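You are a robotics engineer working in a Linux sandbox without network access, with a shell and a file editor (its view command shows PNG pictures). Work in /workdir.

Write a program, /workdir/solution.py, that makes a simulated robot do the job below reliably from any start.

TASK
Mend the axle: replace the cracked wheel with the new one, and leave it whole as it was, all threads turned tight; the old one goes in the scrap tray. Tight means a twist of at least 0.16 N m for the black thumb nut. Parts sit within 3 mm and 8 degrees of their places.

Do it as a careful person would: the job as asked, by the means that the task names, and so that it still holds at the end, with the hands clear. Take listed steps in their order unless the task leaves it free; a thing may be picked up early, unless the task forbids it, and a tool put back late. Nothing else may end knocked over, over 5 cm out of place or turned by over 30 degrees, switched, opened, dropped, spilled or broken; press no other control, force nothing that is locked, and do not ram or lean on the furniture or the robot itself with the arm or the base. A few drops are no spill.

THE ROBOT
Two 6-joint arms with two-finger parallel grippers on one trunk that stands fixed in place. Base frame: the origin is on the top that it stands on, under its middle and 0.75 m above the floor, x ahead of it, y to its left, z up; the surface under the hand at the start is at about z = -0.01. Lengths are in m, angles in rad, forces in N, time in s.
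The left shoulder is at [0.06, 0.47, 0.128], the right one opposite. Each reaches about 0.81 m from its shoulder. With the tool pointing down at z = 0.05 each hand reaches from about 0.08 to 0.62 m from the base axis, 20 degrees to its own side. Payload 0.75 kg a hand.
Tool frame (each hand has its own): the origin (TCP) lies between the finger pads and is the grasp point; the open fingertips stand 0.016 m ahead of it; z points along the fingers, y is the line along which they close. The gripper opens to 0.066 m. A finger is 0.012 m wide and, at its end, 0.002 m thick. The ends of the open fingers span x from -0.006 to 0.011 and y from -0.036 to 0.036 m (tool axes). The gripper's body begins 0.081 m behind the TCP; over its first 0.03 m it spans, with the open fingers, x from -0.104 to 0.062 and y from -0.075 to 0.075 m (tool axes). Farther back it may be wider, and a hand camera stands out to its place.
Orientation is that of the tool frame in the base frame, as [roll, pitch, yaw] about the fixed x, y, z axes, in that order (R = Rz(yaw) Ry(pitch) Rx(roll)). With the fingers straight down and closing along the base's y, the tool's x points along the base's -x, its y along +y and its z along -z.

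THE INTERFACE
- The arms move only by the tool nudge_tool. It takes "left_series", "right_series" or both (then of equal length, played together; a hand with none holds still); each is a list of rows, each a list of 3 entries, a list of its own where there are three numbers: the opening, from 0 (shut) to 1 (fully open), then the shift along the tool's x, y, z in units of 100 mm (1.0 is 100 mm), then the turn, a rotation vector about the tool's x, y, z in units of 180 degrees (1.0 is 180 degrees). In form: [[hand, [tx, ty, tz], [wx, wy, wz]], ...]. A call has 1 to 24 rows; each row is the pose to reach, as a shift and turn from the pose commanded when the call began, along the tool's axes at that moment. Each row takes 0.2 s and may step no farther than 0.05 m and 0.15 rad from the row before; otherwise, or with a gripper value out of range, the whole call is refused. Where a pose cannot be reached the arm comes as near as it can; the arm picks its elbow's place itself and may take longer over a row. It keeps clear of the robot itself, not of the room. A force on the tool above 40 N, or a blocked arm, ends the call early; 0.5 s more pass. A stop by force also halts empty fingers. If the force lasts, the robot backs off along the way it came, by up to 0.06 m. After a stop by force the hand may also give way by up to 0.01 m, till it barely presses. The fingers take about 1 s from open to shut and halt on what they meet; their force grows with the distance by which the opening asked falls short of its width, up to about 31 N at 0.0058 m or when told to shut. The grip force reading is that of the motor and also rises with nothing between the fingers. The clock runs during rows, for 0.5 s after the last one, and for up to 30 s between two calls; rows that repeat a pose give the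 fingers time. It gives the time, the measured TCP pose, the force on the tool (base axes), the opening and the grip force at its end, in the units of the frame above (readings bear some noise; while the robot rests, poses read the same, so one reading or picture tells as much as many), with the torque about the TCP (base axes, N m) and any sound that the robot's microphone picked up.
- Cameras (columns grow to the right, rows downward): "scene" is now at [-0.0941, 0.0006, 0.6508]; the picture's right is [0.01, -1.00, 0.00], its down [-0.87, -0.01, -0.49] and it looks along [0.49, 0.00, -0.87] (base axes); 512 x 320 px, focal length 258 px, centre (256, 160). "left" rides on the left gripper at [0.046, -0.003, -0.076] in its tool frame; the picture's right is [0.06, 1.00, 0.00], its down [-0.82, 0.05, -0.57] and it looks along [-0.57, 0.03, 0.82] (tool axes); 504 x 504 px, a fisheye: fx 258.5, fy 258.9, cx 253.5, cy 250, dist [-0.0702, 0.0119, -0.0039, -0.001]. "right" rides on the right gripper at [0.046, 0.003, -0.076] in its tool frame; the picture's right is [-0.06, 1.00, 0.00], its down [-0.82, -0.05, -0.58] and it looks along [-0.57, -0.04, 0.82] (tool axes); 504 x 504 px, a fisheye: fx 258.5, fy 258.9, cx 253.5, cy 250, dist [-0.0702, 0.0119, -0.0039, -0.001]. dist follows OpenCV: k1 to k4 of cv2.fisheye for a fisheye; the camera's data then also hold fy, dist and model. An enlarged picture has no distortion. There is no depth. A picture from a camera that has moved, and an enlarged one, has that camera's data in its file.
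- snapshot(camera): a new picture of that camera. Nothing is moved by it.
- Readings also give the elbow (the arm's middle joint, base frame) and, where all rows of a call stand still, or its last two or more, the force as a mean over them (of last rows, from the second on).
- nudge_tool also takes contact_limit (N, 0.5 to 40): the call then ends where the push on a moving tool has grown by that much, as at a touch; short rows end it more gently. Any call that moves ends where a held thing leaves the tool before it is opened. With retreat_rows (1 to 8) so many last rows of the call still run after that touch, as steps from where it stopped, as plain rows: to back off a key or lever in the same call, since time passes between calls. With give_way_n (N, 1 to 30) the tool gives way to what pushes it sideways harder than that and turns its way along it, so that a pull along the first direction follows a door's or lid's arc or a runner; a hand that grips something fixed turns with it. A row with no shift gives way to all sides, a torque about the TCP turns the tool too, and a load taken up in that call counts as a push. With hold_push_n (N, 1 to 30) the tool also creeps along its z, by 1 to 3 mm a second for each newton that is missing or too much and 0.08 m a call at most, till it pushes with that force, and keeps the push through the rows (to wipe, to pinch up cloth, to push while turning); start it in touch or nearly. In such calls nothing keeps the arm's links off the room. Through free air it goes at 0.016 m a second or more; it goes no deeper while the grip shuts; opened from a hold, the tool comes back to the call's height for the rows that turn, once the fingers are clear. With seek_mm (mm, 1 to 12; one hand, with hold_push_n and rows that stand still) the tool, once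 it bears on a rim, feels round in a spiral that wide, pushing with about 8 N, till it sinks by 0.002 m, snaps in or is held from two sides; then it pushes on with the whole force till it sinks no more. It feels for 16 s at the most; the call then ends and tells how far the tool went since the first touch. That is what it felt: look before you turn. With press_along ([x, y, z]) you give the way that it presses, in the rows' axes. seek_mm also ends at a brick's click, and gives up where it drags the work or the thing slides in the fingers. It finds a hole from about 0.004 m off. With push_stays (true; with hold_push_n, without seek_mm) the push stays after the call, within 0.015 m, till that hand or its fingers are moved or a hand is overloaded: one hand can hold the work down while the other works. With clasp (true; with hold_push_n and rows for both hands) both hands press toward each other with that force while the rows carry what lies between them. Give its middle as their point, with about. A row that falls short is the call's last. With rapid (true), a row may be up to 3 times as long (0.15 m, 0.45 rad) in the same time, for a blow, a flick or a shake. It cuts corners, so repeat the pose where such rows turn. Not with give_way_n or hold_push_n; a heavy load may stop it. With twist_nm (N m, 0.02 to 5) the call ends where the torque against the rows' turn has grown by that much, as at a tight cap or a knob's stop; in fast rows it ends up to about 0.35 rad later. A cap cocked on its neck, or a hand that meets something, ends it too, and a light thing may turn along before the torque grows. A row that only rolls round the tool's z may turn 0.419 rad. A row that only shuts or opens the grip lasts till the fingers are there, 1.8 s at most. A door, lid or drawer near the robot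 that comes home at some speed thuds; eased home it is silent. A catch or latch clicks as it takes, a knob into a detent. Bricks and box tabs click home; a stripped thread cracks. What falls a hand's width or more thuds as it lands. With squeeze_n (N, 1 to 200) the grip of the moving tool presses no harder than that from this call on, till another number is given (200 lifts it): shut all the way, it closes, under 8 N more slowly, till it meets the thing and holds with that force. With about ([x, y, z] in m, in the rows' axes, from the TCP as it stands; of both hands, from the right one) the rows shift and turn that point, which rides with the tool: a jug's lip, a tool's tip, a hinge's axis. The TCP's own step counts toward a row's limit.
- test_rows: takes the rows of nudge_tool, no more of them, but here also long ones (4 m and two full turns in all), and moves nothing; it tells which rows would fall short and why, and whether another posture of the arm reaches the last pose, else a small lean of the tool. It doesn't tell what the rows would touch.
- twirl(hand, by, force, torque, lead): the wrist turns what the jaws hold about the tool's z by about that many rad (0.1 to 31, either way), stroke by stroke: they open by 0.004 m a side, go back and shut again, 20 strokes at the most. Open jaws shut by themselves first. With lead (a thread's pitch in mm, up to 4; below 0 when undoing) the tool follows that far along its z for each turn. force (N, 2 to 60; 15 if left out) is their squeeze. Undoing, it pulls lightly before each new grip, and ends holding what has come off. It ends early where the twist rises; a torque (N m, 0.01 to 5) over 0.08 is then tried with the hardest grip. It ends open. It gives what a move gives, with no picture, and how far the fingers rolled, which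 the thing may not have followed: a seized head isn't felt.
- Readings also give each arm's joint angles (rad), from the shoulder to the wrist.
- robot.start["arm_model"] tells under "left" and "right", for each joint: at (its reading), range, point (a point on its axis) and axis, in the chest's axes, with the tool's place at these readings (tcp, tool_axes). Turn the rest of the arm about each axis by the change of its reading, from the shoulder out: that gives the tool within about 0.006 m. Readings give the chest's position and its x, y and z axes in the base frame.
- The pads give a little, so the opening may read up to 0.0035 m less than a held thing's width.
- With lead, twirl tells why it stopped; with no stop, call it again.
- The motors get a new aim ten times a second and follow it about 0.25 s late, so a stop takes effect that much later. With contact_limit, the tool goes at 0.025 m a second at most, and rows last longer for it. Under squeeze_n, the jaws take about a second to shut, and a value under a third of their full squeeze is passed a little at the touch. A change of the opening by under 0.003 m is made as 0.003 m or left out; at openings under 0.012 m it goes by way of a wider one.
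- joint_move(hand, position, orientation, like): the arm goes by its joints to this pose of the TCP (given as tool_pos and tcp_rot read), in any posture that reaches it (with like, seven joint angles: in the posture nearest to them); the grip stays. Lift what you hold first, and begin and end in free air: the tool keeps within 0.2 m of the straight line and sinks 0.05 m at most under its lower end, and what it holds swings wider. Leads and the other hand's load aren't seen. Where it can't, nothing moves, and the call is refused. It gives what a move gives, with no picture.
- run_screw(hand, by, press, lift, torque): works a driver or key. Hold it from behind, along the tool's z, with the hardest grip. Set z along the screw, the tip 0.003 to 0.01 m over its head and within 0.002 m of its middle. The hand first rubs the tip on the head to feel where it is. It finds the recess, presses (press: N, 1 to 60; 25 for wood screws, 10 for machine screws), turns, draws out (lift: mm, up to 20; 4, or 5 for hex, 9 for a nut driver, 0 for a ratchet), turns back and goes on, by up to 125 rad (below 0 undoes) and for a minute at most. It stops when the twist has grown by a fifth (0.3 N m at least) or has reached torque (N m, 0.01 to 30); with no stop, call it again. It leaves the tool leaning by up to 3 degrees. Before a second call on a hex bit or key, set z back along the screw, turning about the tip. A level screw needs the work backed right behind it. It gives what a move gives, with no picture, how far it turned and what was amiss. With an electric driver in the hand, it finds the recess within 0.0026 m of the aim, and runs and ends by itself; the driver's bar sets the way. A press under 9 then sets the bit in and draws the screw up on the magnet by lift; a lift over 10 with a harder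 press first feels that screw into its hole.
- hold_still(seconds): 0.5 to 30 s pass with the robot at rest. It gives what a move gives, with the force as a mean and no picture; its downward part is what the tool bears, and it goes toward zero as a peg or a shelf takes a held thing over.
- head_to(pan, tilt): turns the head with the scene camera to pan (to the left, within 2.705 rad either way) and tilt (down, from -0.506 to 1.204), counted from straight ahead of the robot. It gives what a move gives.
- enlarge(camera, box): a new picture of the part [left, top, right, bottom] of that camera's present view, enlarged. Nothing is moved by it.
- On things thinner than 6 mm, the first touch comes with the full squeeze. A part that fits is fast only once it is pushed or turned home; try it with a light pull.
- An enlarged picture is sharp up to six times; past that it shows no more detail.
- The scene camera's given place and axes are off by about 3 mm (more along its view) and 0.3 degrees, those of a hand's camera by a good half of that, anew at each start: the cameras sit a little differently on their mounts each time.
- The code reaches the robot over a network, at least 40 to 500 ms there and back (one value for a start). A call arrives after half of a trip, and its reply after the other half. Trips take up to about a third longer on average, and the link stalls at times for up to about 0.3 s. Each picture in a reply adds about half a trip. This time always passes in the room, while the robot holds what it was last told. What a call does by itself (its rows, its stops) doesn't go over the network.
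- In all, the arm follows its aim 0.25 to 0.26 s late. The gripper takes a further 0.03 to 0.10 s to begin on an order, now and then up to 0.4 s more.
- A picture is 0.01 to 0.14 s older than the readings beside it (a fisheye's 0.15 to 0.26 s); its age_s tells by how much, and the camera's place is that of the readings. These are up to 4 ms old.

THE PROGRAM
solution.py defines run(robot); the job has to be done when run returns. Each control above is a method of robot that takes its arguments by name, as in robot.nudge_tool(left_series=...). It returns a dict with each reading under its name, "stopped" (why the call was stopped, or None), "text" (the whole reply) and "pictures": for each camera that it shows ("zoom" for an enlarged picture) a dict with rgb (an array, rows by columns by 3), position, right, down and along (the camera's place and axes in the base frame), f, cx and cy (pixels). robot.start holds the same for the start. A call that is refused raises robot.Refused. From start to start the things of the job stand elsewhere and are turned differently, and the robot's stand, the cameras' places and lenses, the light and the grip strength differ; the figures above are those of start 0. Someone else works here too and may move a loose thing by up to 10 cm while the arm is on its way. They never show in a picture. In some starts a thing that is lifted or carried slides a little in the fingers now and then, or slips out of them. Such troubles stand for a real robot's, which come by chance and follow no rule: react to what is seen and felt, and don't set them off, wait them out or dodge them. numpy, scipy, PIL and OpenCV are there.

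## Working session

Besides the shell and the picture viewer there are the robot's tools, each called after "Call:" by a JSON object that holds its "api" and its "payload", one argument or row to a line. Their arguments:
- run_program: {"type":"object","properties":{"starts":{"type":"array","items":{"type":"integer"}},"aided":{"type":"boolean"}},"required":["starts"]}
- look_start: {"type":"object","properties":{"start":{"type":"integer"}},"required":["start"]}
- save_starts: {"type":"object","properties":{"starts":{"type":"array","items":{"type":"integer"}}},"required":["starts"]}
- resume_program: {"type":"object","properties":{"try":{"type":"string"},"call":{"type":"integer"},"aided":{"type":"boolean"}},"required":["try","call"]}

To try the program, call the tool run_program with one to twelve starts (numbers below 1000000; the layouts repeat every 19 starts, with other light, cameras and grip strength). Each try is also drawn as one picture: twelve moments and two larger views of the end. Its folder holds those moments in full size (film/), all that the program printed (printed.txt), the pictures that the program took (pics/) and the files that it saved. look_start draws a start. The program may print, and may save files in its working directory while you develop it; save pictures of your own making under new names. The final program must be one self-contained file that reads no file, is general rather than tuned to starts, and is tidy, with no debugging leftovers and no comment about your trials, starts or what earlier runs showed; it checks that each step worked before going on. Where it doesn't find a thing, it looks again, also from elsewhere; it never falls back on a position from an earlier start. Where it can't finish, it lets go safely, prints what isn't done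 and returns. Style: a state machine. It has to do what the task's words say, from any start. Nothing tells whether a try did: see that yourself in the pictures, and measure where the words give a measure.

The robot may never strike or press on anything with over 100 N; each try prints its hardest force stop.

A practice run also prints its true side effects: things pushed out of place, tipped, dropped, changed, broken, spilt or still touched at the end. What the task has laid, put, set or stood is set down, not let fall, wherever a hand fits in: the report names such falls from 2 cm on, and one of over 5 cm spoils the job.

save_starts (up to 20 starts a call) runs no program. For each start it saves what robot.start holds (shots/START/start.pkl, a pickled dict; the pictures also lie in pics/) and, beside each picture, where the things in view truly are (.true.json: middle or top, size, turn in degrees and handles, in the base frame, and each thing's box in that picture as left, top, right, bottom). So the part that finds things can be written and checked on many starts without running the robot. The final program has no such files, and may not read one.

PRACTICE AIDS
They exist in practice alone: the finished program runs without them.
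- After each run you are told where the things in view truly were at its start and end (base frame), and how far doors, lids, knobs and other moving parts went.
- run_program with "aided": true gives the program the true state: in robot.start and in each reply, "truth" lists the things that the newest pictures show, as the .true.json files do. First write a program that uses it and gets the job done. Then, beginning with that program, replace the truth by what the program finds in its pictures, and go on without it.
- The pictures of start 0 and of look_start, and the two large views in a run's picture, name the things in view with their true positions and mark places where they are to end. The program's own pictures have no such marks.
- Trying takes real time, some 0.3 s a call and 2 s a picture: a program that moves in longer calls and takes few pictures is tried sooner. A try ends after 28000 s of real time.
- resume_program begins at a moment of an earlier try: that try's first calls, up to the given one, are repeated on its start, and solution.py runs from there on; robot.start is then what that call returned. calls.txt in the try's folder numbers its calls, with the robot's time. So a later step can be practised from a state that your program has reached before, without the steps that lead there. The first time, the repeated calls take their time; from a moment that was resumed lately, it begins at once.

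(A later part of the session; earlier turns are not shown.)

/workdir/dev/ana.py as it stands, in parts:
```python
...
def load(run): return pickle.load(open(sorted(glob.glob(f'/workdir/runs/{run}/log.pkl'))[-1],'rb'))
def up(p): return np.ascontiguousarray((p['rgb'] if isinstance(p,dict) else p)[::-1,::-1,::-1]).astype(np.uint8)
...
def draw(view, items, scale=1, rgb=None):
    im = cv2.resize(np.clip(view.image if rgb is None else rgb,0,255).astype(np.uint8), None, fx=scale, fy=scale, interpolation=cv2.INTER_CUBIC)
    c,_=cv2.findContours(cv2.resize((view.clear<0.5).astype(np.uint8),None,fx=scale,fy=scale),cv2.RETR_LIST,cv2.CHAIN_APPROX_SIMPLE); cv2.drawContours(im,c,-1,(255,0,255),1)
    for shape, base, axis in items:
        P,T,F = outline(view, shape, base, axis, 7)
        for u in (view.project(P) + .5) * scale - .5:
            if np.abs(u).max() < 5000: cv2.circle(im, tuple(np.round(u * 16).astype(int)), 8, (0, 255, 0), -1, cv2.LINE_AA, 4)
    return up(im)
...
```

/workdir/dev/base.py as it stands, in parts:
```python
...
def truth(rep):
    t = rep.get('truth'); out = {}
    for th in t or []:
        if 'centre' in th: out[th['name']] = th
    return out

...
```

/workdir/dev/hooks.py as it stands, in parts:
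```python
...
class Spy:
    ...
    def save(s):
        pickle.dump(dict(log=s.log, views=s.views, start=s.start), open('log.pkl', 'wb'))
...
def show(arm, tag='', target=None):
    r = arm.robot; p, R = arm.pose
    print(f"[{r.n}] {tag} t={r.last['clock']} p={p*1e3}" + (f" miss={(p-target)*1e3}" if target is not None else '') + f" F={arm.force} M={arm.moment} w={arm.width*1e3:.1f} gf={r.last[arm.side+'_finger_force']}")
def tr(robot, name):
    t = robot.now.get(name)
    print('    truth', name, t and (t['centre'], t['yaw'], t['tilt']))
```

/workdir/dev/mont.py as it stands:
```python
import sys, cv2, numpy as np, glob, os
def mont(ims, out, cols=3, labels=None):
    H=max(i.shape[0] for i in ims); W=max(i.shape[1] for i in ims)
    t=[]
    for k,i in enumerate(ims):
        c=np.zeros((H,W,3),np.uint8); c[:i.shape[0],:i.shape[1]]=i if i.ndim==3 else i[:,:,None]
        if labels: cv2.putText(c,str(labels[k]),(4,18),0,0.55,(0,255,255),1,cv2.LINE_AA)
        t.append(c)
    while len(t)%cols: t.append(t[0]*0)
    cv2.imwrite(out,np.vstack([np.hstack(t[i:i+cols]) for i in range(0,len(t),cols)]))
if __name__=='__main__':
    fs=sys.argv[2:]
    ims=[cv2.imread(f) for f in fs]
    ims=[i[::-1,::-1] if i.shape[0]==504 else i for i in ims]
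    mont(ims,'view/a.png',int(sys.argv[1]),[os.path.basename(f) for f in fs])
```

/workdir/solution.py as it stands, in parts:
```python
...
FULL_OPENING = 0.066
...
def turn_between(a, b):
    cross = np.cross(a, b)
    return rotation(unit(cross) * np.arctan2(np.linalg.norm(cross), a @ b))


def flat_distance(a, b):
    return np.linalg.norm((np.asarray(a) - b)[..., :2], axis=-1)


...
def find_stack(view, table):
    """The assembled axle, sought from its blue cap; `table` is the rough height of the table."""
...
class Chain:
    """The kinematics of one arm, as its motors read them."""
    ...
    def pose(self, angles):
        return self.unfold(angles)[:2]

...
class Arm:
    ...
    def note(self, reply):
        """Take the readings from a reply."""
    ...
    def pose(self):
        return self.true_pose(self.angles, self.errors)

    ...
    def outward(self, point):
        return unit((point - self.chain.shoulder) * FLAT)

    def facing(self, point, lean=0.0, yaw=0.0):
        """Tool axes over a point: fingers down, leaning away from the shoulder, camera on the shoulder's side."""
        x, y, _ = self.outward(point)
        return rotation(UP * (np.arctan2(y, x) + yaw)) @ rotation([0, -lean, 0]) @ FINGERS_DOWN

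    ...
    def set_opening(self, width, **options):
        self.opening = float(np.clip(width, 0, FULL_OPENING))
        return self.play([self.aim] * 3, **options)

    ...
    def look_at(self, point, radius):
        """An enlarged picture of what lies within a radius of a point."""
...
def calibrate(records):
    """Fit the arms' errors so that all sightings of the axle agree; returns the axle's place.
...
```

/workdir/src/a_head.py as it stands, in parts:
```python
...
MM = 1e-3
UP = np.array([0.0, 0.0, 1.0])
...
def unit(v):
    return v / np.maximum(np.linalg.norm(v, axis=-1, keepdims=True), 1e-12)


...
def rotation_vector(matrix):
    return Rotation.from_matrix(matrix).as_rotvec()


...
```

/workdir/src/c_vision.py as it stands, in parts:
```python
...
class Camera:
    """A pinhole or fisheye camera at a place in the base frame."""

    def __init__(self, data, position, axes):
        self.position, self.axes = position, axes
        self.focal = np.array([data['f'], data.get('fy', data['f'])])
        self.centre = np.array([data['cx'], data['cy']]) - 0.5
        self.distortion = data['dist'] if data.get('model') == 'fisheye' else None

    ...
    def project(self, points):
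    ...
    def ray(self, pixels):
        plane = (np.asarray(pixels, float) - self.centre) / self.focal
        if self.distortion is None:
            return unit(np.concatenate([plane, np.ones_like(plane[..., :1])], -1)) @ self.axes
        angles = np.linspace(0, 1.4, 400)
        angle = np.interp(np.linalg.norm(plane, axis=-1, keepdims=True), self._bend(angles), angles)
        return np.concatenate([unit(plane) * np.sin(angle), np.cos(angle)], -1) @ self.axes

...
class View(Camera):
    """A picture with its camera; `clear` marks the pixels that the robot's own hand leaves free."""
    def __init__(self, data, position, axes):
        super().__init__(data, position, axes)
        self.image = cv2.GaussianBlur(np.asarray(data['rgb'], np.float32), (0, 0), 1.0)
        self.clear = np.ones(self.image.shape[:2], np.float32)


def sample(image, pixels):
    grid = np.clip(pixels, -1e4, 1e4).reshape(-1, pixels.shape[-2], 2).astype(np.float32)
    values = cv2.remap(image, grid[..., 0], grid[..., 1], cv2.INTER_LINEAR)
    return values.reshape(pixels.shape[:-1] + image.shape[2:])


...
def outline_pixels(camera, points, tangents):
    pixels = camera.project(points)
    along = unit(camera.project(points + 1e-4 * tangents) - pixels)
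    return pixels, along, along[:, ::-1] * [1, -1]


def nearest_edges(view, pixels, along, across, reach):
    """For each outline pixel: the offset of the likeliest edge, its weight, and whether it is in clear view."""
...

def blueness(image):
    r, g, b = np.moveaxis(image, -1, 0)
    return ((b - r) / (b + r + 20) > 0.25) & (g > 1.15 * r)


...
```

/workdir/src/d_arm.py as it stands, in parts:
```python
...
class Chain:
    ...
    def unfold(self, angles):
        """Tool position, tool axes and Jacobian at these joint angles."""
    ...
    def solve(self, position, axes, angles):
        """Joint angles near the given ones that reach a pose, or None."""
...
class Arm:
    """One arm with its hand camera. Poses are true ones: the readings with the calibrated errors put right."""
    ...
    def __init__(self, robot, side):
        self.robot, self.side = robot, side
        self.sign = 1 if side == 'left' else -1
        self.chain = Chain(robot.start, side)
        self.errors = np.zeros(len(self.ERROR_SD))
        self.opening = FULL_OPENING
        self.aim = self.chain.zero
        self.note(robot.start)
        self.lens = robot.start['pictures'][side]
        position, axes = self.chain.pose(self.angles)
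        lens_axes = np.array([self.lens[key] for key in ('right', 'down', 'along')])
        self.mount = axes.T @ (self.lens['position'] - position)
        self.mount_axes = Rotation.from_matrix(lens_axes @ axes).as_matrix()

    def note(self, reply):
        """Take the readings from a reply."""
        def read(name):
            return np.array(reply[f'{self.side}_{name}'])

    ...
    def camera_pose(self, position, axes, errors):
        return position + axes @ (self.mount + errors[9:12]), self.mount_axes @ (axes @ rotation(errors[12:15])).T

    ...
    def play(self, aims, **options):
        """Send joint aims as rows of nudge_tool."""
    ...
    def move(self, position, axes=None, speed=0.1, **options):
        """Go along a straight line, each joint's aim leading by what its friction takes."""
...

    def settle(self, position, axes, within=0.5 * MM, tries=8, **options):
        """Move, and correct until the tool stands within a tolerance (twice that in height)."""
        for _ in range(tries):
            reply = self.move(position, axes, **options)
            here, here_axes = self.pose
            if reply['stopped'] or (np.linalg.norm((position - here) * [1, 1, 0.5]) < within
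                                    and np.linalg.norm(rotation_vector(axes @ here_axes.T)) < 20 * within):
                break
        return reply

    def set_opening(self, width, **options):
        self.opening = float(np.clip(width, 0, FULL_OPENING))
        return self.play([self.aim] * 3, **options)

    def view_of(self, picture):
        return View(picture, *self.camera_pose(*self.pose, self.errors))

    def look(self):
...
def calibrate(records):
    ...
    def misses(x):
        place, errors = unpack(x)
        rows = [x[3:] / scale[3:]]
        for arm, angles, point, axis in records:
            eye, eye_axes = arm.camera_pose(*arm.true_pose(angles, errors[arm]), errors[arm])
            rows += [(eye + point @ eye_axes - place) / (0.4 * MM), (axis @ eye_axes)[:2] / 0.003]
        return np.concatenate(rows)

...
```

View /workdir/view/a.png

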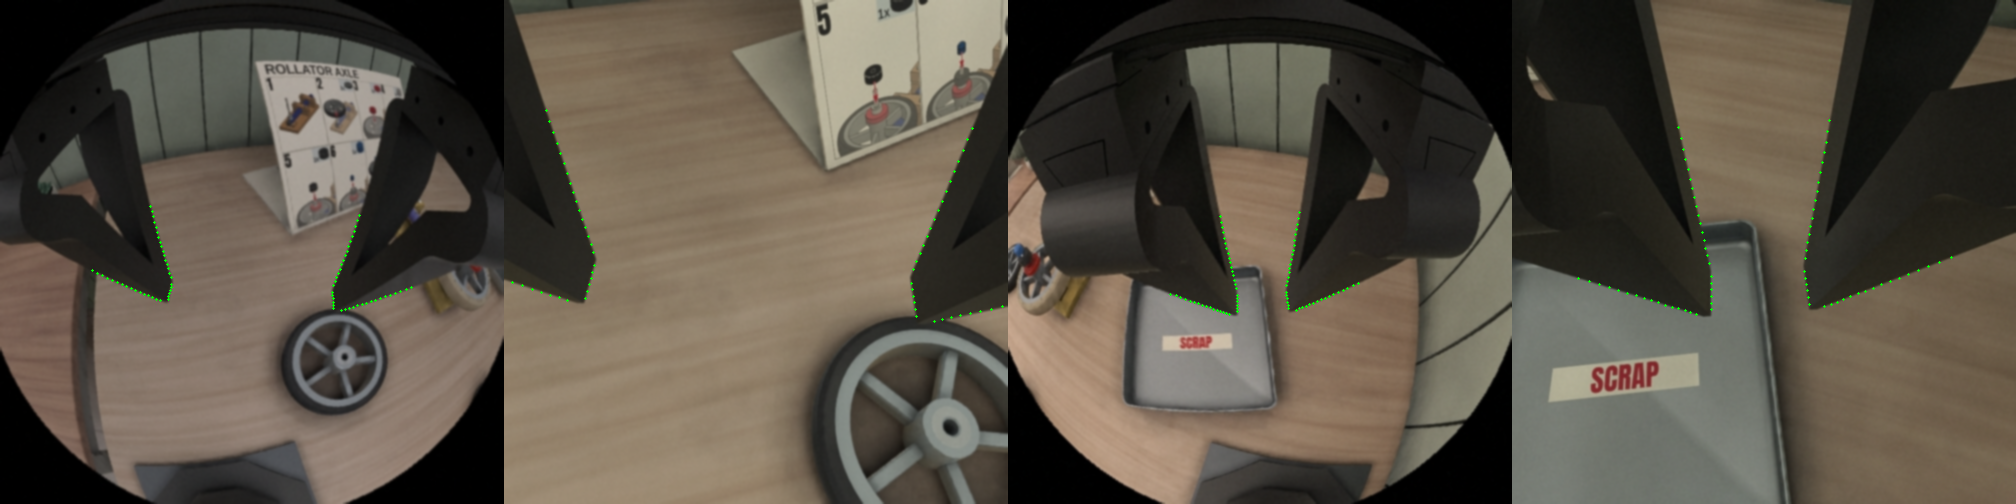

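```bash
cd /workdir && python - <<'E'
import re
p='src/b_shapes.py'; s=open(p).read()
s=s.rstrip()+'''

# A finger as its hand's camera sees it, in the tool's axes with y counted from the pad.
FINGER = np.array([(-60, 8, -72), (-26, 6.5, -54), (-13.4, 3.28, -18.6), (-1.25, -0.14, 15), (8.8, -0.03, 15.4),
                   (8.35, 1.89, 15.85), (15.3, 17.04, -18.6), (32, 8, -54), (35, 80, -54), (-60, 80, -72)]) * MM
FINGER_EDGES = ((2, 16), (3, 6), (5, 16))   # its sharp edges: first corner, number of samples
TIPS = np.array([3.8, 0.0, 15.5]) * MM      # the middle between the fingertips


'''
open(p,'w').write(s)
p='src/c_vision.py'; s=open(p).read()
s=s.replace('''    def __init__(self, data, position, axes):
        super().__init__(data, position, axes)
        self.image = cv2.GaussianBlur(np.asarray(data['rgb'], np.float32), (0, 0), 1.0)
        self.clear = np.ones(self.image.shape[:2], np.float32)
''','''    def __init__(self, data, position, axes, clear=None):
        super().__init__(data, position, axes)
        self.image = cv2.GaussianBlur(np.asarray(data['rgb'], np.float32), (0, 0), 1.0)
        self.clear = np.ones(self.image.shape[:2], np.float32) if clear is None else clear
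''')
s=s.replace('''def blueness(image):''','''def finger_corners(width):
    return [(FINGER + [0, width / 2, 0]) * [1, side, 1] for side in (1, -1)]


def clear_of_hand(camera, size, width):
    """Mask of the pixels beside the hand, for a camera given in the tool's frame."""
    clear = np.ones(size, np.uint8)
    for corners in finger_corners(width):
        border = np.linspace(corners, np.roll(corners, -1, 0), 12, axis=1).reshape(-1, 3)
        cv2.fillPoly(clear, [np.round(camera.project(border)).astype(np.int32)], 0)
    if camera.distortion is not None:
        rays = camera.ray(np.indices(size)[::-1].transpose(1, 2, 0))
        clear[(rays[..., 2] < 0.25) | (rays @ camera.axes[2] < 0.47)] = 0
    return cv2.erode(clear, np.ones((7, 7))).astype(np.float32)


def fit_fingers(view, width):
    """How far a hand camera, given in the tool's frame, sits off its place, and how well its fingers fit then."""
    edges = [(np.linspace(corners[i], corners[i + 1], count + 2)[1:-1], unit(corners[i + 1] - corners[i]))
             for corners in finger_corners(width) for i, count in FINGER_EDGES]
    points = np.vstack([line for line, _ in edges])
    tangents = np.vstack([np.broadcast_to(tangent, line.shape) for line, tangent in edges])
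    shifts = (np.indices((13, 13, 13)).reshape(3, -1).T - 6) * MM
    trial, across = view.project(points - shifts[:, None]), outline_pixels(view, points, tangents)[2]
    brightness = np.log(view.image.sum(2) + 30)
    contrast = np.abs(sample(brightness, trial + 3 * across) - sample(brightness, trial - 3 * across))
    shift, quality = shifts[np.minimum(contrast, 0.7).sum(1).argmax()], 0.0
    for reach in (6, 4, 2, 2):
        pixels, along, across = outline_pixels(view, points - shift, tangents)
        offset, weight, _ = nearest_edges(view, pixels, along, across, reach)
        fit = least_squares(lambda x: (((view.project(points - x) - pixels) * across).sum(1) - offset) * weight,
                            shift, loss='cauchy', f_scale=reach / 4, x_scale=MM)
        shift, quality = fit.x, (weight * (np.abs(fit.fun) < 0.8)).mean()
    return shift, quality


def blueness(image):''')
open(p,'w').write(s)
p='src/d_arm.py'; s=open(p).read()
a=s.index('    def settle(self'); b=s.index('    def set_opening')
s=s[:a]+'''    def correct(self, miss, **options):
        """Shift by a little: up and down with the whole arm, sideways with the wrist, which sticks the least."""
        jacobian = self.chain.unfold(self.angles + self.errors[:6])[2]
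        change = np.linalg.solve(jacobian, np.r_[miss * UP, 0, 0, 0])
        change[3:5] += np.linalg.solve(jacobian[:2, 3:5], miss[:2])
        return self.play([self.aim + change], **options)

    def settle(self, position, axes, within=0.6 * MM, height=1.0 * MM, tries=12):
        """Move, and correct until the tool stands within the tolerances."""
        for _ in range(tries):
            here, here_axes = self.pose
            miss, turn = position - here, np.linalg.norm(rotation_vector(axes @ here_axes.T))
            if turn > 0.02 or np.linalg.norm(miss) > 5 * MM:
                self.move(position, axes)
            elif np.linalg.norm(miss[:2]) > within or abs(miss[2]) > height:
                self.correct(0.8 * miss)
            else:
                break

'''+s[b:]
s=s.replace('''        return View(picture, *self.camera_pose(*self.pose, self.errors))
''','''        on_tool = Camera(picture, *self.camera_pose(np.zeros(3), np.eye(3), self.errors))
        clear = clear_of_hand(on_tool, picture['rgb'].shape[:2], self.width)
        return View(picture, *self.camera_pose(*self.pose, self.errors), clear)

    def find_fingers(self, picture):
        """Learn where the fingertips are for the camera, if this picture shows them better than those before."""
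        shift, quality = fit_fingers(View(picture, self.mount, self.mount_axes), self.width)
        if quality > self.tips_quality:
            self.tips_quality, self.errors[9:12] = quality, shift
            self.tips_seen = self.mount_axes @ (TIPS - self.mount - shift)
''')
s=s.replace('''        self.mount_axes = Rotation.from_matrix(lens_axes @ axes).as_matrix()
''','''        self.mount_axes = Rotation.from_matrix(lens_axes @ axes).as_matrix()
        self.tips_quality, self.tips_seen = -1.0, None
        self.find_fingers(self.lens)
''')
s=s.replace('''        rows = [x[3:] / scale[3:]]
''','''        rows = [x[3:] / scale[3:]]
        for arm in arms:
            eye, eye_axes = arm.camera_pose(np.zeros(3), np.eye(3), errors[arm])
            rows.append((eye + arm.tips_seen @ eye_axes - TIPS) / (0.2 * MM))
''')
open(p,'w').write(s)
E
cat > /tmp/a.py <<'E'
exec(open('dev/ana.py').read())
import time
class Rb: pass
ims=[];Q=[]
for f_ in sorted(glob.glob('shots/*/start.pkl')):
    rb=Rb(); rb.start=pickle.load(open(f_,'rb'))
    for s in ('left','right'):
        t=time.time(); a=Arm(rb,s); Q.append(np.r_[a.errors[9:12]*1e3,a.tips_quality,time.time()-t])
        if len(ims)<2:
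            ims.append(draw(a.view_of(a.lens),[])); c=a.chain
            print('roll axis in tool',c.tool_axes.T@(c.points[5]-c.tool)*1e3,c.tool_axes.T@c.axes[5]*1e3,c.limits[5])
Q=np.array(Q); print(Q[:6],Q.mean(0),np.sort(Q[:,3]))
L=load('007*'); rb.start=L['start']; a=Arm(rb,'right')
for v in [v for v in L['views'] if v['side']=='right' and v['tag']!='calib'][2:8]:
    a.width=v['width']; ims.append(draw(a.view_of(v['pic']),[]))
    if v['width']>0.01: print(fit_fingers(View(v['pic'],a.mount,a.mount_axes),a.width)[0]*1e3, a.errors[9:12]*1e3)
mont(ims,'view/a.png',cols=4)
E
python /tmp/a.py
```

```text
roll axis in tool [  0.01  -0.07 -95.03] [   -0.81    -0.01 -1000.  ] [-3.05  3.05]
roll axis in tool [  0.04  -0.01 -94.93] [   0.81   -0.01 1000.  ] [-3.05  3.05]
[[-0.54 -0.56  0.26  0.92  0.04]
 [ 0.62  1.79  1.54  0.94  0.03]
 [ 1.28  0.36  0.04  0.92  0.03]
 [-0.76 -0.66  0.43  0.98  0.03]
 [ 1.5   0.23 -2.45  0.94  0.03]
 [-0.95  0.46 -0.53  0.98  0.03]] [0.   0.09 0.01 0.95 0.03] [0.88 0.88 0.89 0.92 0.92 0.92 0.92 0.92 0.92 0.93 0.93 0.93 0.93 0.94 0.94 0.94 0.94 0.94 0.94 0.94 0.95 0.95 0.95 0.95 0.95 0.95 0.96 0.96 0.96 0.96 0.96 0.96 0.96 0.96 0.97 0.97 0.97 0.97 0.97
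 0.97 0.98 0.98 0.98 0.98 0.98 0.99 0.99 0.99 0.99 0.99 0.99 1.  ]
[-1.78  1.9   0.08] [-1.82  1.89  0.07]
[-1.67  1.82 -0.14] [-1.82  1.89  0.07]
[-1.87  1.89  0.35] [-1.82  1.89  0.07]
[-1.7   1.81  0.02] [-1.82  1.89  0.07]
```

View /workdir/view/a.png

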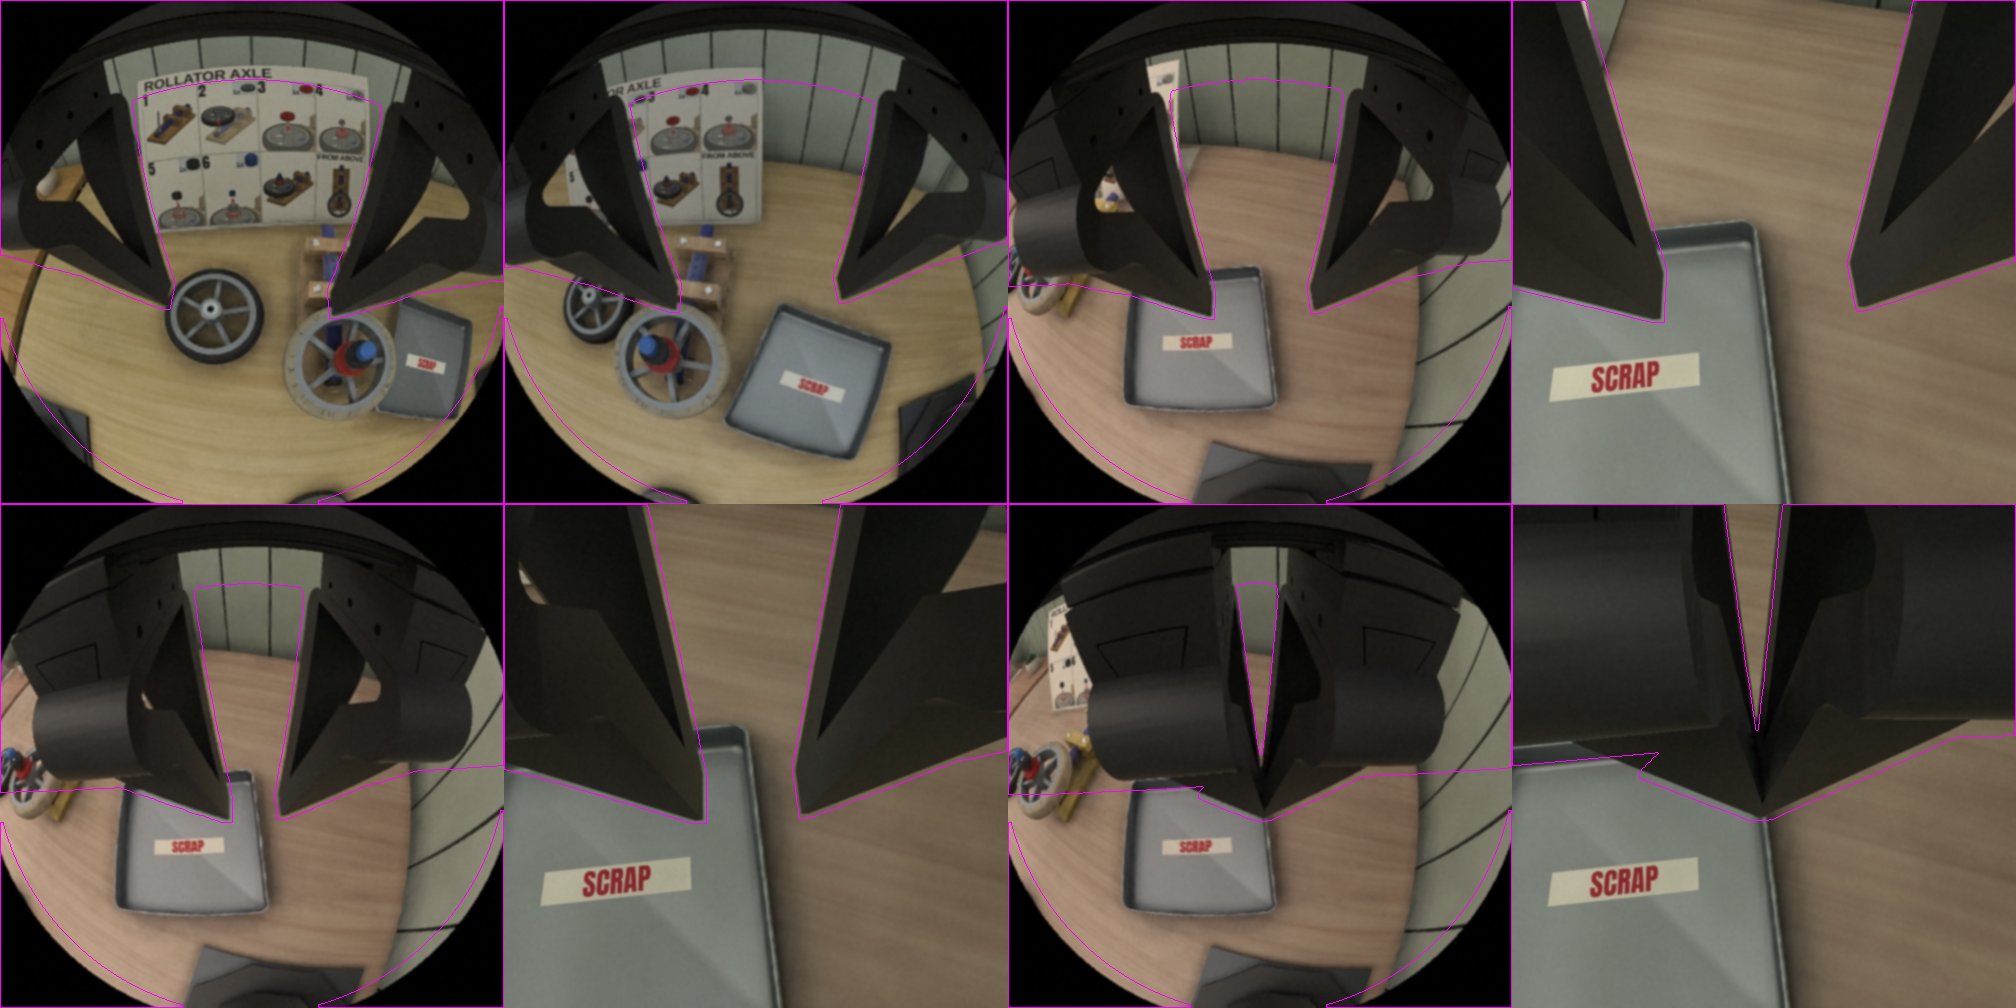

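```bash
cd /workdir && sed -i 's/(32, 8, -54), (35, 80, -54)/(32, 13, -54), (35, 80, -54)/' src/b_shapes.py && cat >> dev/hooks.py <<'E'
import base64, zlib
def calib_all(robot, arms):
    for a in arms.values():
        p = np.array([0.27, 0.40 * a.sign, 0.26]); a.move(p, a.facing(p))
    axle = np.array(robot.truth['cracked wheel']['centre']) - [0, 0, 0.021]
    records = []
    for a in sorted(arms.values(), key=lambda a: -flat_distance(axle, a.chain.shoulder)):
        u = a.outward(axle); v = np.cross(UP, u)
        for du, dv, dz, lean, yaw in [(-0.06, 0, 0.16, 0.2, 0), (-0.06, 0, 0.135, 0, 1.5), (-0.06, 0, 0.135, 0, -1.5), (-0.12, 0, 0.13, 0, 0), (-0.12, 0, 0.09, 0.35, 0), (-0.04, 0, 0.135, 0, 0), (0, 0, 0.135, 0.3, 0)]:
            p = axle + u * du + v * dv + UP * dz
            a.move(p, a.facing(axle, lean, yaw)); robot.tag = 'calib'
            view = a.look_at(axle + 0.04 * UP, 0.075); s = find_stack(view, axle[2] - 0.06)
            print(a.side, (s.base + 0.06 * s.axis - axle - 0.06 * UP) * 1e3, np.degrees(s.axis[:2]), round(s.quality, 2), view.focal[0])
            if s.quality > 0.5:
                records.append((a, a.angles, view.axes @ (s.base + 0.06 * s.axis - view.position), view.axes @ s.axis))
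                axle = calibrate(records) - 0.06 * UP
        print(axle * 1e3, np.degrees(a.errors[:9]), a.errors[9:12] * 1e3, np.degrees(a.errors[12:]))
        p = np.array([0.27, 0.40 * a.sign, 0.26]); a.move(p, a.facing(p))
    return axle
def checkpoint(name, robot, arms, **kw):
    st = {h: {k: v for k, v in a.__dict__.items() if k not in ('robot', 'chain', 'lens')} for h, a in arms.items()}
    lens = {h: {k: v for k, v in a.lens.items() if k != 'rgb'} for h, a in arms.items()}
    d = dict(arms=st, chains={h: a.chain.__dict__ for h, a in arms.items()}, lens=lens, kw=kw, n=robot.n, truth=robot.truth)
    open(f'ck_{name}.py', 'w').write(f'\nCK = {base64.b64encode(zlib.compress(pickle.dumps(d)))!r}\n'); print('CHECKPOINT', name, 'call', robot.n)
def restore(robot):
    d = pickle.loads(zlib.decompress(base64.b64decode(CK))); arms = {}
    for h in d['arms']:
        a = arms[h] = Arm.__new__(Arm); a.__dict__.update(d['arms'][h]); a.robot = robot
        a.chain = Chain.__new__(Chain); a.chain.__dict__.update(d['chains'][h]); a.lens = dict(d['lens'][h], rgb=np.zeros((504, 504, 3)))
    robot.n = d['n']; robot.truth = {**d['truth'], **robot.truth}
    return arms, d['kw']
E
cat > dev/e7.py <<'E'

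def run(robot):
    robot = Spy(robot)
    try:
        arms = {h: Arm(robot, h) for h in ('left', 'right')}
        axle = calib_all(robot, arms)
        a = min(arms.values(), key=lambda a: flat_distance(axle, a.chain.shoulder))
        R = a.facing(axle); robot.tag = 'work'
        for dz in [0.135, 0.0975]:
            p = axle + dz * UP
            a.settle(p, R); show(a, 'settle', p)
            view = a.look_at(axle + 0.05 * UP, 0.07); s = find_stack(view, axle[2] - 0.06)
            print(a.side, (s.base + 0.06 * s.axis - axle - 0.06 * UP) * 1e3, np.degrees(s.axis[:2]), round(s.quality, 2), view.focal[0])
            axle = s.base + 0.07 * s.axis - 0.07 * UP
        a.set_opening(0); show(a, 'shut', p)
        a.move(axle + 0.135 * UP, R); show(a, 'pulled'); a.look_at(a.pose[0], 0.02)
        table = axle[2] - 0.06
        spot = np.array([0.13, -0.14, table]); Rs = a.facing(spot)
        a.move(spot + 0.195 * UP, Rs); a.move(spot + 0.04 * UP, Rs); show(a, 'above', spot + 0.04 * UP)
        for h in [0.024, 0.02, 0.016, 0.012, 0.012]:
            a.move(spot + h * UP, Rs); show(a, 'down', spot + h * UP)
        a.look_at(a.pose[0], 0.03); tr(robot, 'blue axle cap')
        a.set_opening(0.04); show(a, 'open', spot); a.move(spot + 0.06 * UP, Rs); a.look_at(spot, 0.03); tr(robot, 'blue axle cap')
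        a.set_opening(0.066); a.move(spot + 0.195 * UP, Rs); a.settle(axle + 0.125 * UP, R, 2e-3, 3e-3)
        a.look_at(axle + 0.08 * UP, 0.03)
        p = axle + 0.078 * UP; a.settle(p, R); show(a, 'at nut', p); a.look_at(axle + 0.08 * UP, 0.03)
        a.set_opening(0.042)
        checkpoint('nut', robot, arms, axle=axle)
        for i in range(6):
            rep = a.note(robot.twirl(hand=a.side, by=-6.28, force=20, lead=-1.25)); show(a, 'twirl', p); print(a.angles)
            a.look_at(axle + 0.08 * UP, 0.03); tr(robot, 'black thumb nut')
    finally:
        robot.save()
E
cat src/[a-d]*.py dev/hooks.py dev/e7.py > solution.py
```

```text
(no output)
```

Call:
{"api": "run_program", "payload": {
  "starts": [13],
  "aided": true
}}

```text
start 13: the program ran to its end; ended at 503 s after 81 calls; force stops 0; side effects: rw worn is still touched; picture: runs/011_start13/film.png
truly, at the start (base frame, m): new wheel middle [0.255, 0.277, 0.014], turned -38.0 degrees; red dust shield middle [0.28, -0.003, 0.1], turned -92.0 degrees; black thumb nut middle [0.28, -0.003, 0.122], turned -92.0 degrees; blue axle cap middle [0.28, -0.003, 0.142], turned -92.0 degrees; cracked wheel middle [0.28, -0.003, 0.074], turned -92.0 degrees; scrap tray top [0.297, -0.301, -0.003], turned -70.0 degrees; scrap tray middle [0.297, -0.301, 0.009], turned -70.0 degrees; wheel leaflet middle [0.618, 0.074, 0.126], turned -78.0 degrees
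truly, at the end (base frame, m): new wheel middle [0.255, 0.277, 0.014], turned -38.0 degrees; red dust shield middle [0.281, -0.003, 0.1], turned -14.0 degrees; steel spacer middle [0.281, -0.003, 0.109], turned -28.0 degrees; black thumb nut middle [0.28, -0.003, 0.122], turned 85.0 degrees; blue axle cap middle [0.14, -0.143, 0.001], turned -80.0 degrees; cracked wheel middle [0.28, -0.003, 0.074], turned -88.0 degrees; scrap tray top [0.297, -0.301, -0.003], turned -70.0 degrees; scrap tray middle [0.297, -0.301, 0.009], turned -70.0 degrees; wheel leaflet middle [0.618, 0.074, 0.126], turned -78.0 degrees
15.7 gf=32.7
[52] down t=100.5 p=[ 129.89 -140.99   14.89] miss=[-0.11 -0.99 -1.05] F=[-0.2 -0.4  1.7] M=[-0.05  0.05  0.07] w=15.7 gf=33.2
[53] down t=101.4 p=[ 129.99 -140.98   14.1 ] miss=[-0.01 -0.98  2.16] F=[-2.2 -4.4 13.9] M=[-0.23  0.09  0.03] w=15.9 gf=33.1
[54] down t=102.2 p=[ 129.99 -141.09   14.05] miss=[-0.01 -1.09  2.11] F=[-2.5 -7.7 22.5] M=[-0.26  0.2   0.21] w=15.9 gf=32.7
    truth blue axle cap ([0.138, -0.142, 0.001], -80.0, 1)
[56] open t=104.0 p=[ 140.83 -143.23   14.31] miss=[10.83 -3.23 14.37] F=[ 3.9 -8.9 24. ] M=[-0.32  0.41  0.18] w=38.6 gf=0.0
    truth blue axle cap ([0.14, -0.143, 0.001], -80.0, 0)
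[67] at nut t=116.8 p=[270.8   -2.94 138.4 ] miss=[-0.07 -0.34  0.46] F=[ 3.3  6.8 -0.4] M=[-0.04 -0.04 -0.04] w=65.9 gf=0.0
CHECKPOINT nut call 69
  <70 twirl>  fingers rolled: -2.217 | strokes: 5
[70] twirl t=191.1 p=[271.55  -1.26 131.03] miss=[ 0.68  1.34 -6.91] F=[2.4 4.3 0.4] M=[-0.06  0.01 -0.02] w=65.6 gf=0.0
[ 1.14  0.59  1.06 -0.01  1.47 -2.85]
    truth black thumb nut ([0.28, -0.003, 0.122], 23.0, 0)
  <72 twirl>  fingers rolled: -1.082 | strokes: 3
[72] twirl t=264.6 p=[269.98  -1.37 123.86] miss=[ -0.89   1.23 -14.08] F=[-1.9 -4.4 -0.4] M=[ 0.08 -0.11 -0.02] w=65.9 gf=0.1
[ 1.16  0.61  1.05 -0.03  1.48 -3.05]
    truth black thumb nut ([0.28, -0.003, 0.122], 85.0, 0)
  <74 twirl> the arm has no room for the strokes fingers rolled: -0.052 | strokes: 3 | stopped: the arm has no room for the strokes
[74] twirl t=297.5 p=[269.53  -3.15 123.01] miss=[ -1.34  -0.55 -14.93] F=[-0.4  0.9 -0.6] M=[ 0.01  0.05 -0.06] w=40.2 gf=17.3
[ 1.16  0.61  1.04 -0.04  1.5  -2.46]
    truth black thumb nut ([0.28, -0.003, 0.122], 85.0, 0)
  <76 twirl>  fingers rolled: -1.082 | strokes: 3
[76] twirl t=367.7 p=[270.31  -1.61 125.67] miss=[ -0.56   0.99 -12.27] F=[-1.5 -2.3 -0.6] M=[ 0.05 -0.04 -0.09] w=65.9 gf=0.1
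[ 1.16  0.61  1.04 -0.05  1.49 -3.06]
    truth black thumb nut ([0.28, -0.003, 0.122], 85.0, 0)
  <78 twirl>  fingers rolled: -0.052 | strokes: 3
[78] twirl t=435.4 p=[271.47  -1.46 109.11] miss=[  0.61   1.14 -28.83] F=[1.2 1.5 2. ] M=[-0.05  0.04 -0.03] w=65.9 gf=0.1
[ 1.17  0.64  1.05 -0.07  1.48 -3.05]
    truth black thumb nut ([0.28, -0.003, 0.122], 85.0, 0)
  <80 twirl>  fingers rolled: -0.052 | strokes: 3
[80] twirl t=502.7 p=[272.72  -0.32 101.8 ] miss=[  1.85   2.28 -36.14] F=[2.4 2.8 2.3] M=[-0.05  0.02  0.04] w=65.9 gf=0.1
[ 1.17  0.66  1.04 -0.07  1.48 -3.06]
    truth black thumb nut ([0.28, -0.003, 0.122], 85.0, 0)
```

```bash
cd /workdir && cut -c1-330 runs/011*/printed.txt; ls runs/011*
```

```text
left [-8.14 -7.42  3.96] [1.9  1.69] 0.72 600.0
left [ 1.16  0.29 -1.  ] [0.51 0.66] 0.78 224.2
left [-0.9  -0.66 -0.14] [-0.27  0.16] 0.74 362.9
left [-0.29 -0.1  -0.06] [ 0.16 -0.21] 0.75 682.3
left [-0.86 -1.53 -0.33] [-0.1  -0.01] 0.69 640.9
left [ 0.73 -0.55  1.33] [ 0.05 -0.11] 0.69 529.7
left [ 0.4  -0.34 -0.31] [-0.2   0.31] 0.79 284.0
[282.79   3.83  59.38] [ 0.13 -0.69  0.11 -2.79  1.49  3.03 -0.14  0.5   1.27] [0.79 0.04 1.83] [-0.07 -0.09 -0.02]
right [-5.89  2.1  -6.3 ] [-0.95 -0.33] 0.73 606.7
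right [-1.07  0.2  -0.23] [ 0.22 -0.35] 0.77 343.8
right [ 0.75 -0.5  -0.16] [-0.05 -0.38] 0.75 335.4
right [-0.79  0.84  0.63] [0.21 0.3 ] 0.74 680.8
right [-1.18 -2.65 -1.52] [-1.73 -3.56] 0.33 638.3
right [0.29 0.43 1.45] [0.16 0.31] 0.75 524.6
right [0.44 0.58 0.25] [-0.13 -0.3 ] 0.76 171.8
[271.12  -1.89  58.83] [ 0.27 -0.98  0.25  0.26  1.59  2.43 -0.29  0.12  1.4 ] [-1.42  1.8   0.07] [-0.07 -0.04 -0.01]
[36] settle t=84.3 p=[271.    -2.37 193.76] miss=[-0.12 -0.48 -0.07] F=[ -4.7 -10.2  -3.2] M=[ 0.03 -0.05 -0.06] w=65.9 gf=0.1
right [-0.76 -0.92  0.99] [-0.14 -0.28] 0.76 408.7
[43] settle t=89.7 p=[270.11  -2.99 157.58] miss=[-0.23 -0.13  0.26] F=[3.3 7.2 0.5] M=[ 0.   -0.08 -0.05] w=65.9 gf=0.1
right [0.54 0.28 0.12] [-0.12 -0.16] 0.73 425.3
[45] shut t=91.9 p=[270.5   -3.39 157.75] miss=[ 0.16 -0.53  0.43] F=[0.9 3.  0. ] M=[ 0.06  0.01 -0.02] w=15.7 gf=32.9
  <46 nudge_tool>  heard: pop
[46] pulled t=93.0 p=[268.85  -5.3  201.65] F=[ -4.5 -10.3  -4.1] M=[ 0.01 -0.04  0.03] w=15.7 gf=32.9
[49] above t=98.0 p=[ 128.48 -138.24   42.26] miss=[-1.52  1.76  2.32] F=[-0.2  0.6  1.3] M=[-0.05  0.01 -0.08] w=15.7 gf=32.9
[50] down t=98.9 p=[ 130.35 -139.14   23.3 ] miss=[ 0.35  0.86 -0.64] F=[-1.6  1.7  1.8] M=[-0.06 -0.03 -0.04] w=15.7 gf=32.9
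[51] down t=99.7 p=[ 130.06 -140.58   20.02] miss=[ 0.06 -0.58  0.08] F=[0.2 0.7 2.2] M=[-0.04  0.01 -0.08] w=15.7 gf=32.7
[52] down t=100.5 p=[ 129.89 -140.99   14.89] miss=[-0.11 -0.99 -1.05] F=[-0.2 -0.4  1.7] M=[-0.05  0.05  0.07] w=15.7 gf=33.2
[53] down t=101.4 p=[ 129.99 -140.98   14.1 ] miss=[-0.01 -0.98  2.16] F=[-2.2 -4.4 13.9] M=[-0.23  0.09  0.03] w=15.9 gf=33.1
[54] down t=102.2 p=[ 129.99 -141.09   14.05] miss=[-0.01 -1.09  2.11] F=[-2.5 -7.7 22.5] M=[-0.26  0.2   0.21] w=15.9 gf=32.7
    truth blue axle cap ([0.138, -0.142, 0.001], -80.0, 1)
[56] open t=104.0 p=[ 140.83 -143.23   14.31] miss=[10.83 -3.23 14.37] F=[ 3.9 -8.9 24. ] M=[-0.32  0.41  0.18] w=38.6 gf=0.0
    truth blue axle cap ([0.14, -0.143, 0.001], -80.0, 0)
[67] at nut t=116.8 p=[270.8   -2.94 138.4 ] miss=[-0.07 -0.34  0.46] F=[ 3.3  6.8 -0.4] M=[-0.04 -0.04 -0.04] w=65.9 gf=0.0
CHECKPOINT nut call 69
  <70 twirl>  fingers rolled: -2.217 | strokes: 5
[70] twirl t=191.1 p=[271.55  -1.26 131.03] miss=[ 0.68  1.34 -6.91] F=[2.4 4.3 0.4] M=[-0.06  0.01 -0.02] w=65.6 gf=0.0
[ 1.14  0.59  1.06 -0.01  1.47 -2.85]
    truth black thumb nut ([0.28, -0.003, 0.122], 23.0, 0)
  <72 twirl>  fingers rolled: -1.082 | strokes: 3
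[72] twirl t=264.6 p=[269.98  -1.37 123.86] miss=[ -0.89   1.23 -14.08] F=[-1.9 -4.4 -0.4] M=[ 0.08 -0.11 -0.02] w=65.9 gf=0.1
[ 1.16  0.61  1.05 -0.03  1.48 -3.05]
    truth black thumb nut ([0.28, -0.003, 0.122], 85.0, 0)
  <74 twirl> the arm has no room for the strokes fingers rolled: -0.052 | strokes: 3 | stopped: the arm has no room for the strokes
[74] twirl t=297.5 p=[269.53  -3.15 123.01] miss=[ -1.34  -0.55 -14.93] F=[-0.4  0.9 -0.6] M=[ 0.01  0.05 -0.06] w=40.2 gf=17.3
[ 1.16  0.61  1.04 -0.04  1.5  -2.46]
    truth black thumb nut ([0.28, -0.003, 0.122], 85.0, 0)
  <76 twirl>  fingers rolled: -1.082 | strokes: 3
[76] twirl t=367.7 p=[270.31  -1.61 125.67] miss=[ -0.56   0.99 -12.27] F=[-1.5 -2.3 -0.6] M=[ 0.05 -0.04 -0.09] w=65.9 gf=0.1
[ 1.16  0.61  1.04 -0.05  1.49 -3.06]
    truth black thumb nut ([0.28, -0.003, 0.122], 85.0, 0)
  <78 twirl>  fingers rolled: -0.052 | strokes: 3
[78] twirl t=435.4 p=[271.47  -1.46 109.11] miss=[  0.61   1.14 -28.83] F=[1.2 1.5 2. ] M=[-0.05  0.04 -0.03] w=65.9 gf=0.1
[ 1.17  0.64  1.05 -0.07  1.48 -3.05]
    truth black thumb nut ([0.28, -0.003, 0.122], 85.0, 0)
  <80 twirl>  fingers rolled: -0.052 | strokes: 3
[80] twirl t=502.7 p=[272.72  -0.32 101.8 ] miss=[  1.85   2.28 -36.14] F=[2.4 2.8 2.3] M=[-0.05  0.02  0.04] w=65.9 gf=0.1
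[ 1.17  0.66  1.04 -0.07  1.48 -3.06]
    truth black thumb nut ([0.28, -0.003, 0.122], 85.0, 0)
calls.txt
ck_nut.py
film
film.png
log.pkl
pics
printed.txt
solution.py
```

```bash
cd /workdir && cat > dev/pv.py <<'E'
exec(open('/workdir/dev/ana.py').read())
L=load(sys.argv[1]+'*'); ns=[int(x) for x in sys.argv[2:]]
V=[v for v in L['views'] if (v['n'] in ns if ns else v['tag']!='calib')][:12]
mont([up(v['pic']) for v in V],'/workdir/view/a.png',cols=4,labels=[f"{v['n']} {v['tag']}" for v in V])
E
python dev/pv.py 011 55 58 63 64 68 71 73 75 47
```

```text
(no output)
```

View /workdir/view/a.png

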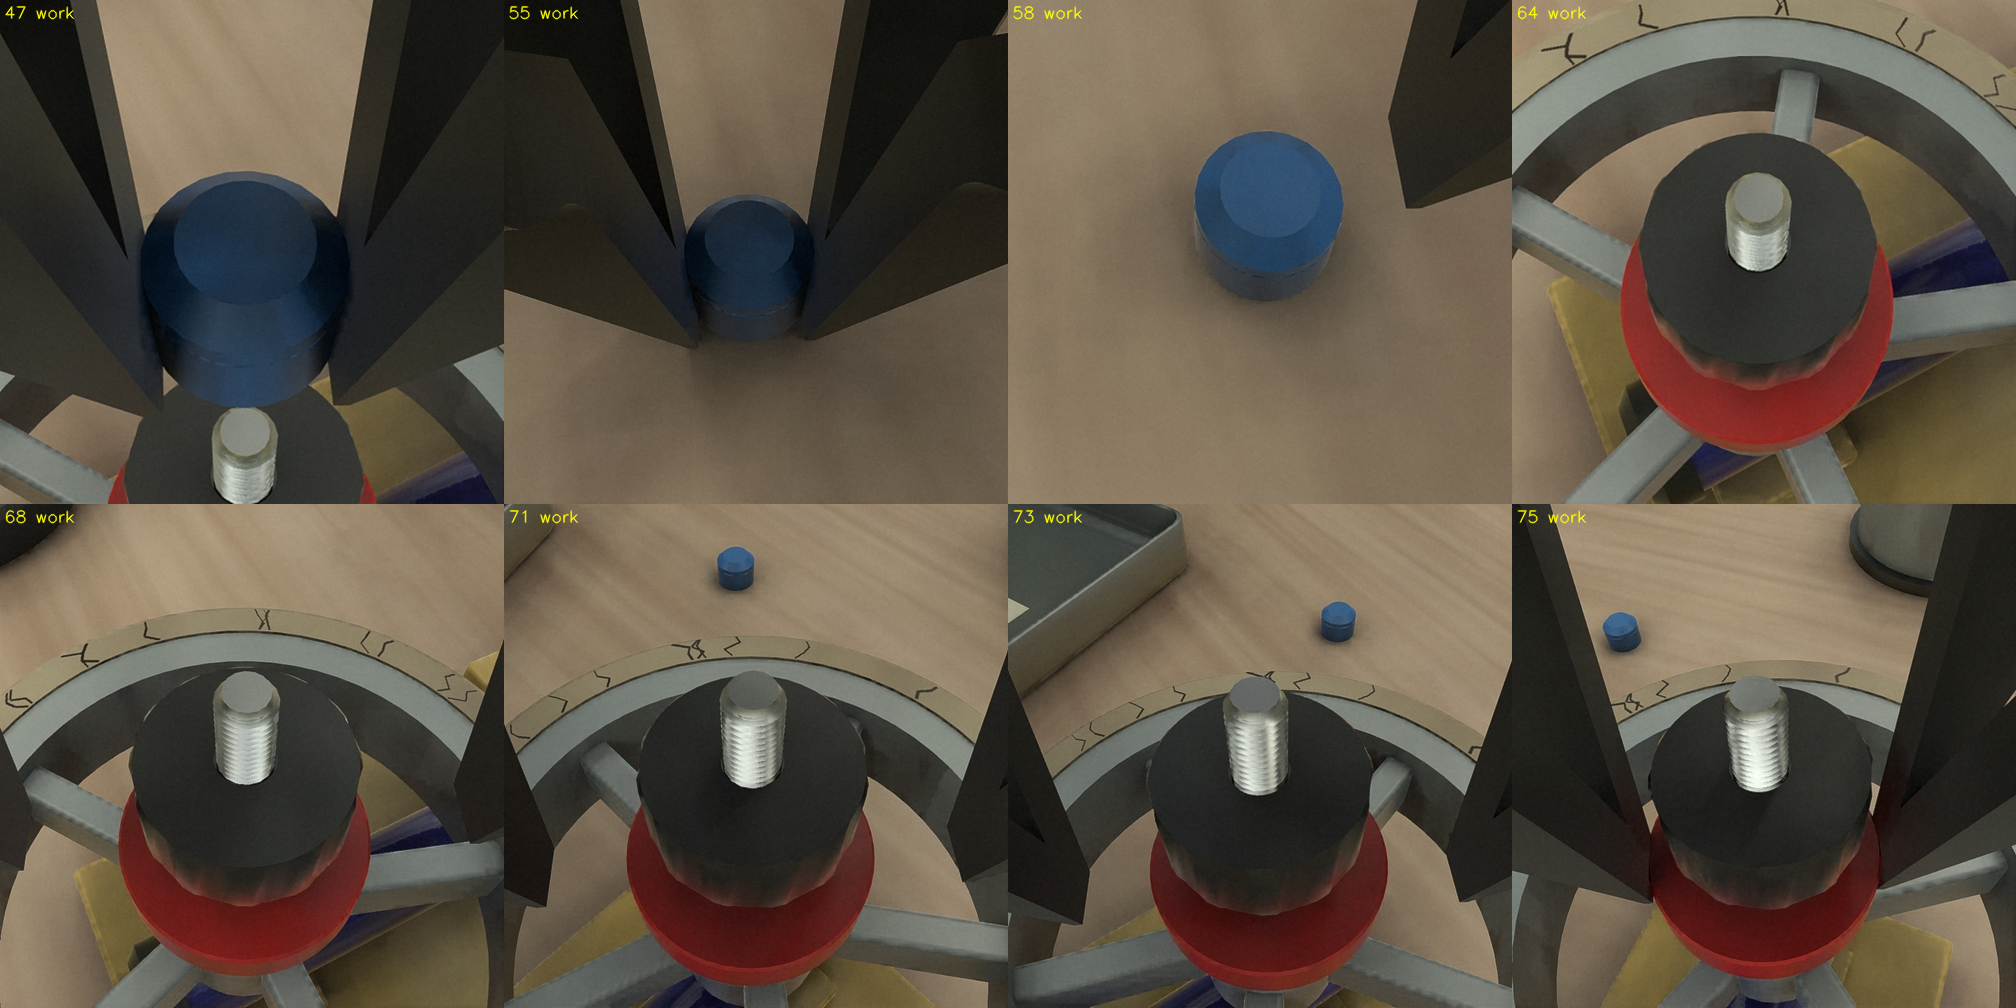

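```bash
cd /workdir && python - <<'E'
p='src/d_arm.py'; s=open(p).read()
s=s.replace('''    def set_opening(''','''    def roll(self, angle, advance=0.0, step=0.4, **options):
        """Turn about the fingers' direction while advancing along it."""
        count = int(abs(angle) / step) + 1
        rows = [[self.opening / FULL_OPENING, [0, 0, advance * t / 0.1], [0, 0, angle * t / np.pi]]
                for t in np.linspace(0, 1, count + 1)[1:].tolist()]
        self.aim = self.aim - self.sign * angle * np.eye(6)[5]
        return self.note(self.robot.nudge_tool(**{f'{self.side}_series': rows}, **options))

    @property
    def rolled(self):
        """How far the hand is turned about the fingers' direction from the middle of its range."""
        return float(-self.sign * self.angles[5])

    def set_opening(''')
open(p,'w').write(s)
E
cat > dev/e8.py <<'E'

def run(robot):
    robot = Spy(robot)
    try:
        arms, kw = restore(robot); axle = kw['axle']; a = arms['right']; robot.tag = 'work'
        z = 0.078
        for i in range(8):
            a.set_opening(0.042); a.roll(2.7 - a.rolled); p = axle + z * UP; show(a, 'back', p)
            R = turn_between(a.pose[1][:, 2], -UP) @ a.pose[1]
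            a.settle(p, R, 1.2e-3, 1.5e-3); show(a, 'settled', p)
            a.set_opening(0); show(a, 'shut', p)
            a.roll(-5.4, -1.25e-3 * 5.4 / 6.28); z += 1.25e-3 * 5.4 / 6.28; show(a, 'turned', axle + z * UP); print('    ', a.rolled, np.degrees(a.pose[1][:2, 2]))
            a.look_at(axle + 0.08 * UP, 0.03); tr(robot, 'black thumb nut')
        checkpoint('nut2', robot, arms, axle=axle, z=z)
    finally:
        robot.save()
E
cat src/[a-d]*.py dev/hooks.py runs/011*/ck_nut.py dev/e8.py > solution.py; sed -n 66,72p runs/011*/calls.txt | cut -c1-150
```

```text
66 116.0 s nudge_tool
67 116.8 s nudge_tool
68 117.0 s enlarge
69 118.7 s nudge_tool
70 191.1 s twirl
71 191.2 s enlarge
72 264.6 s twirl
```

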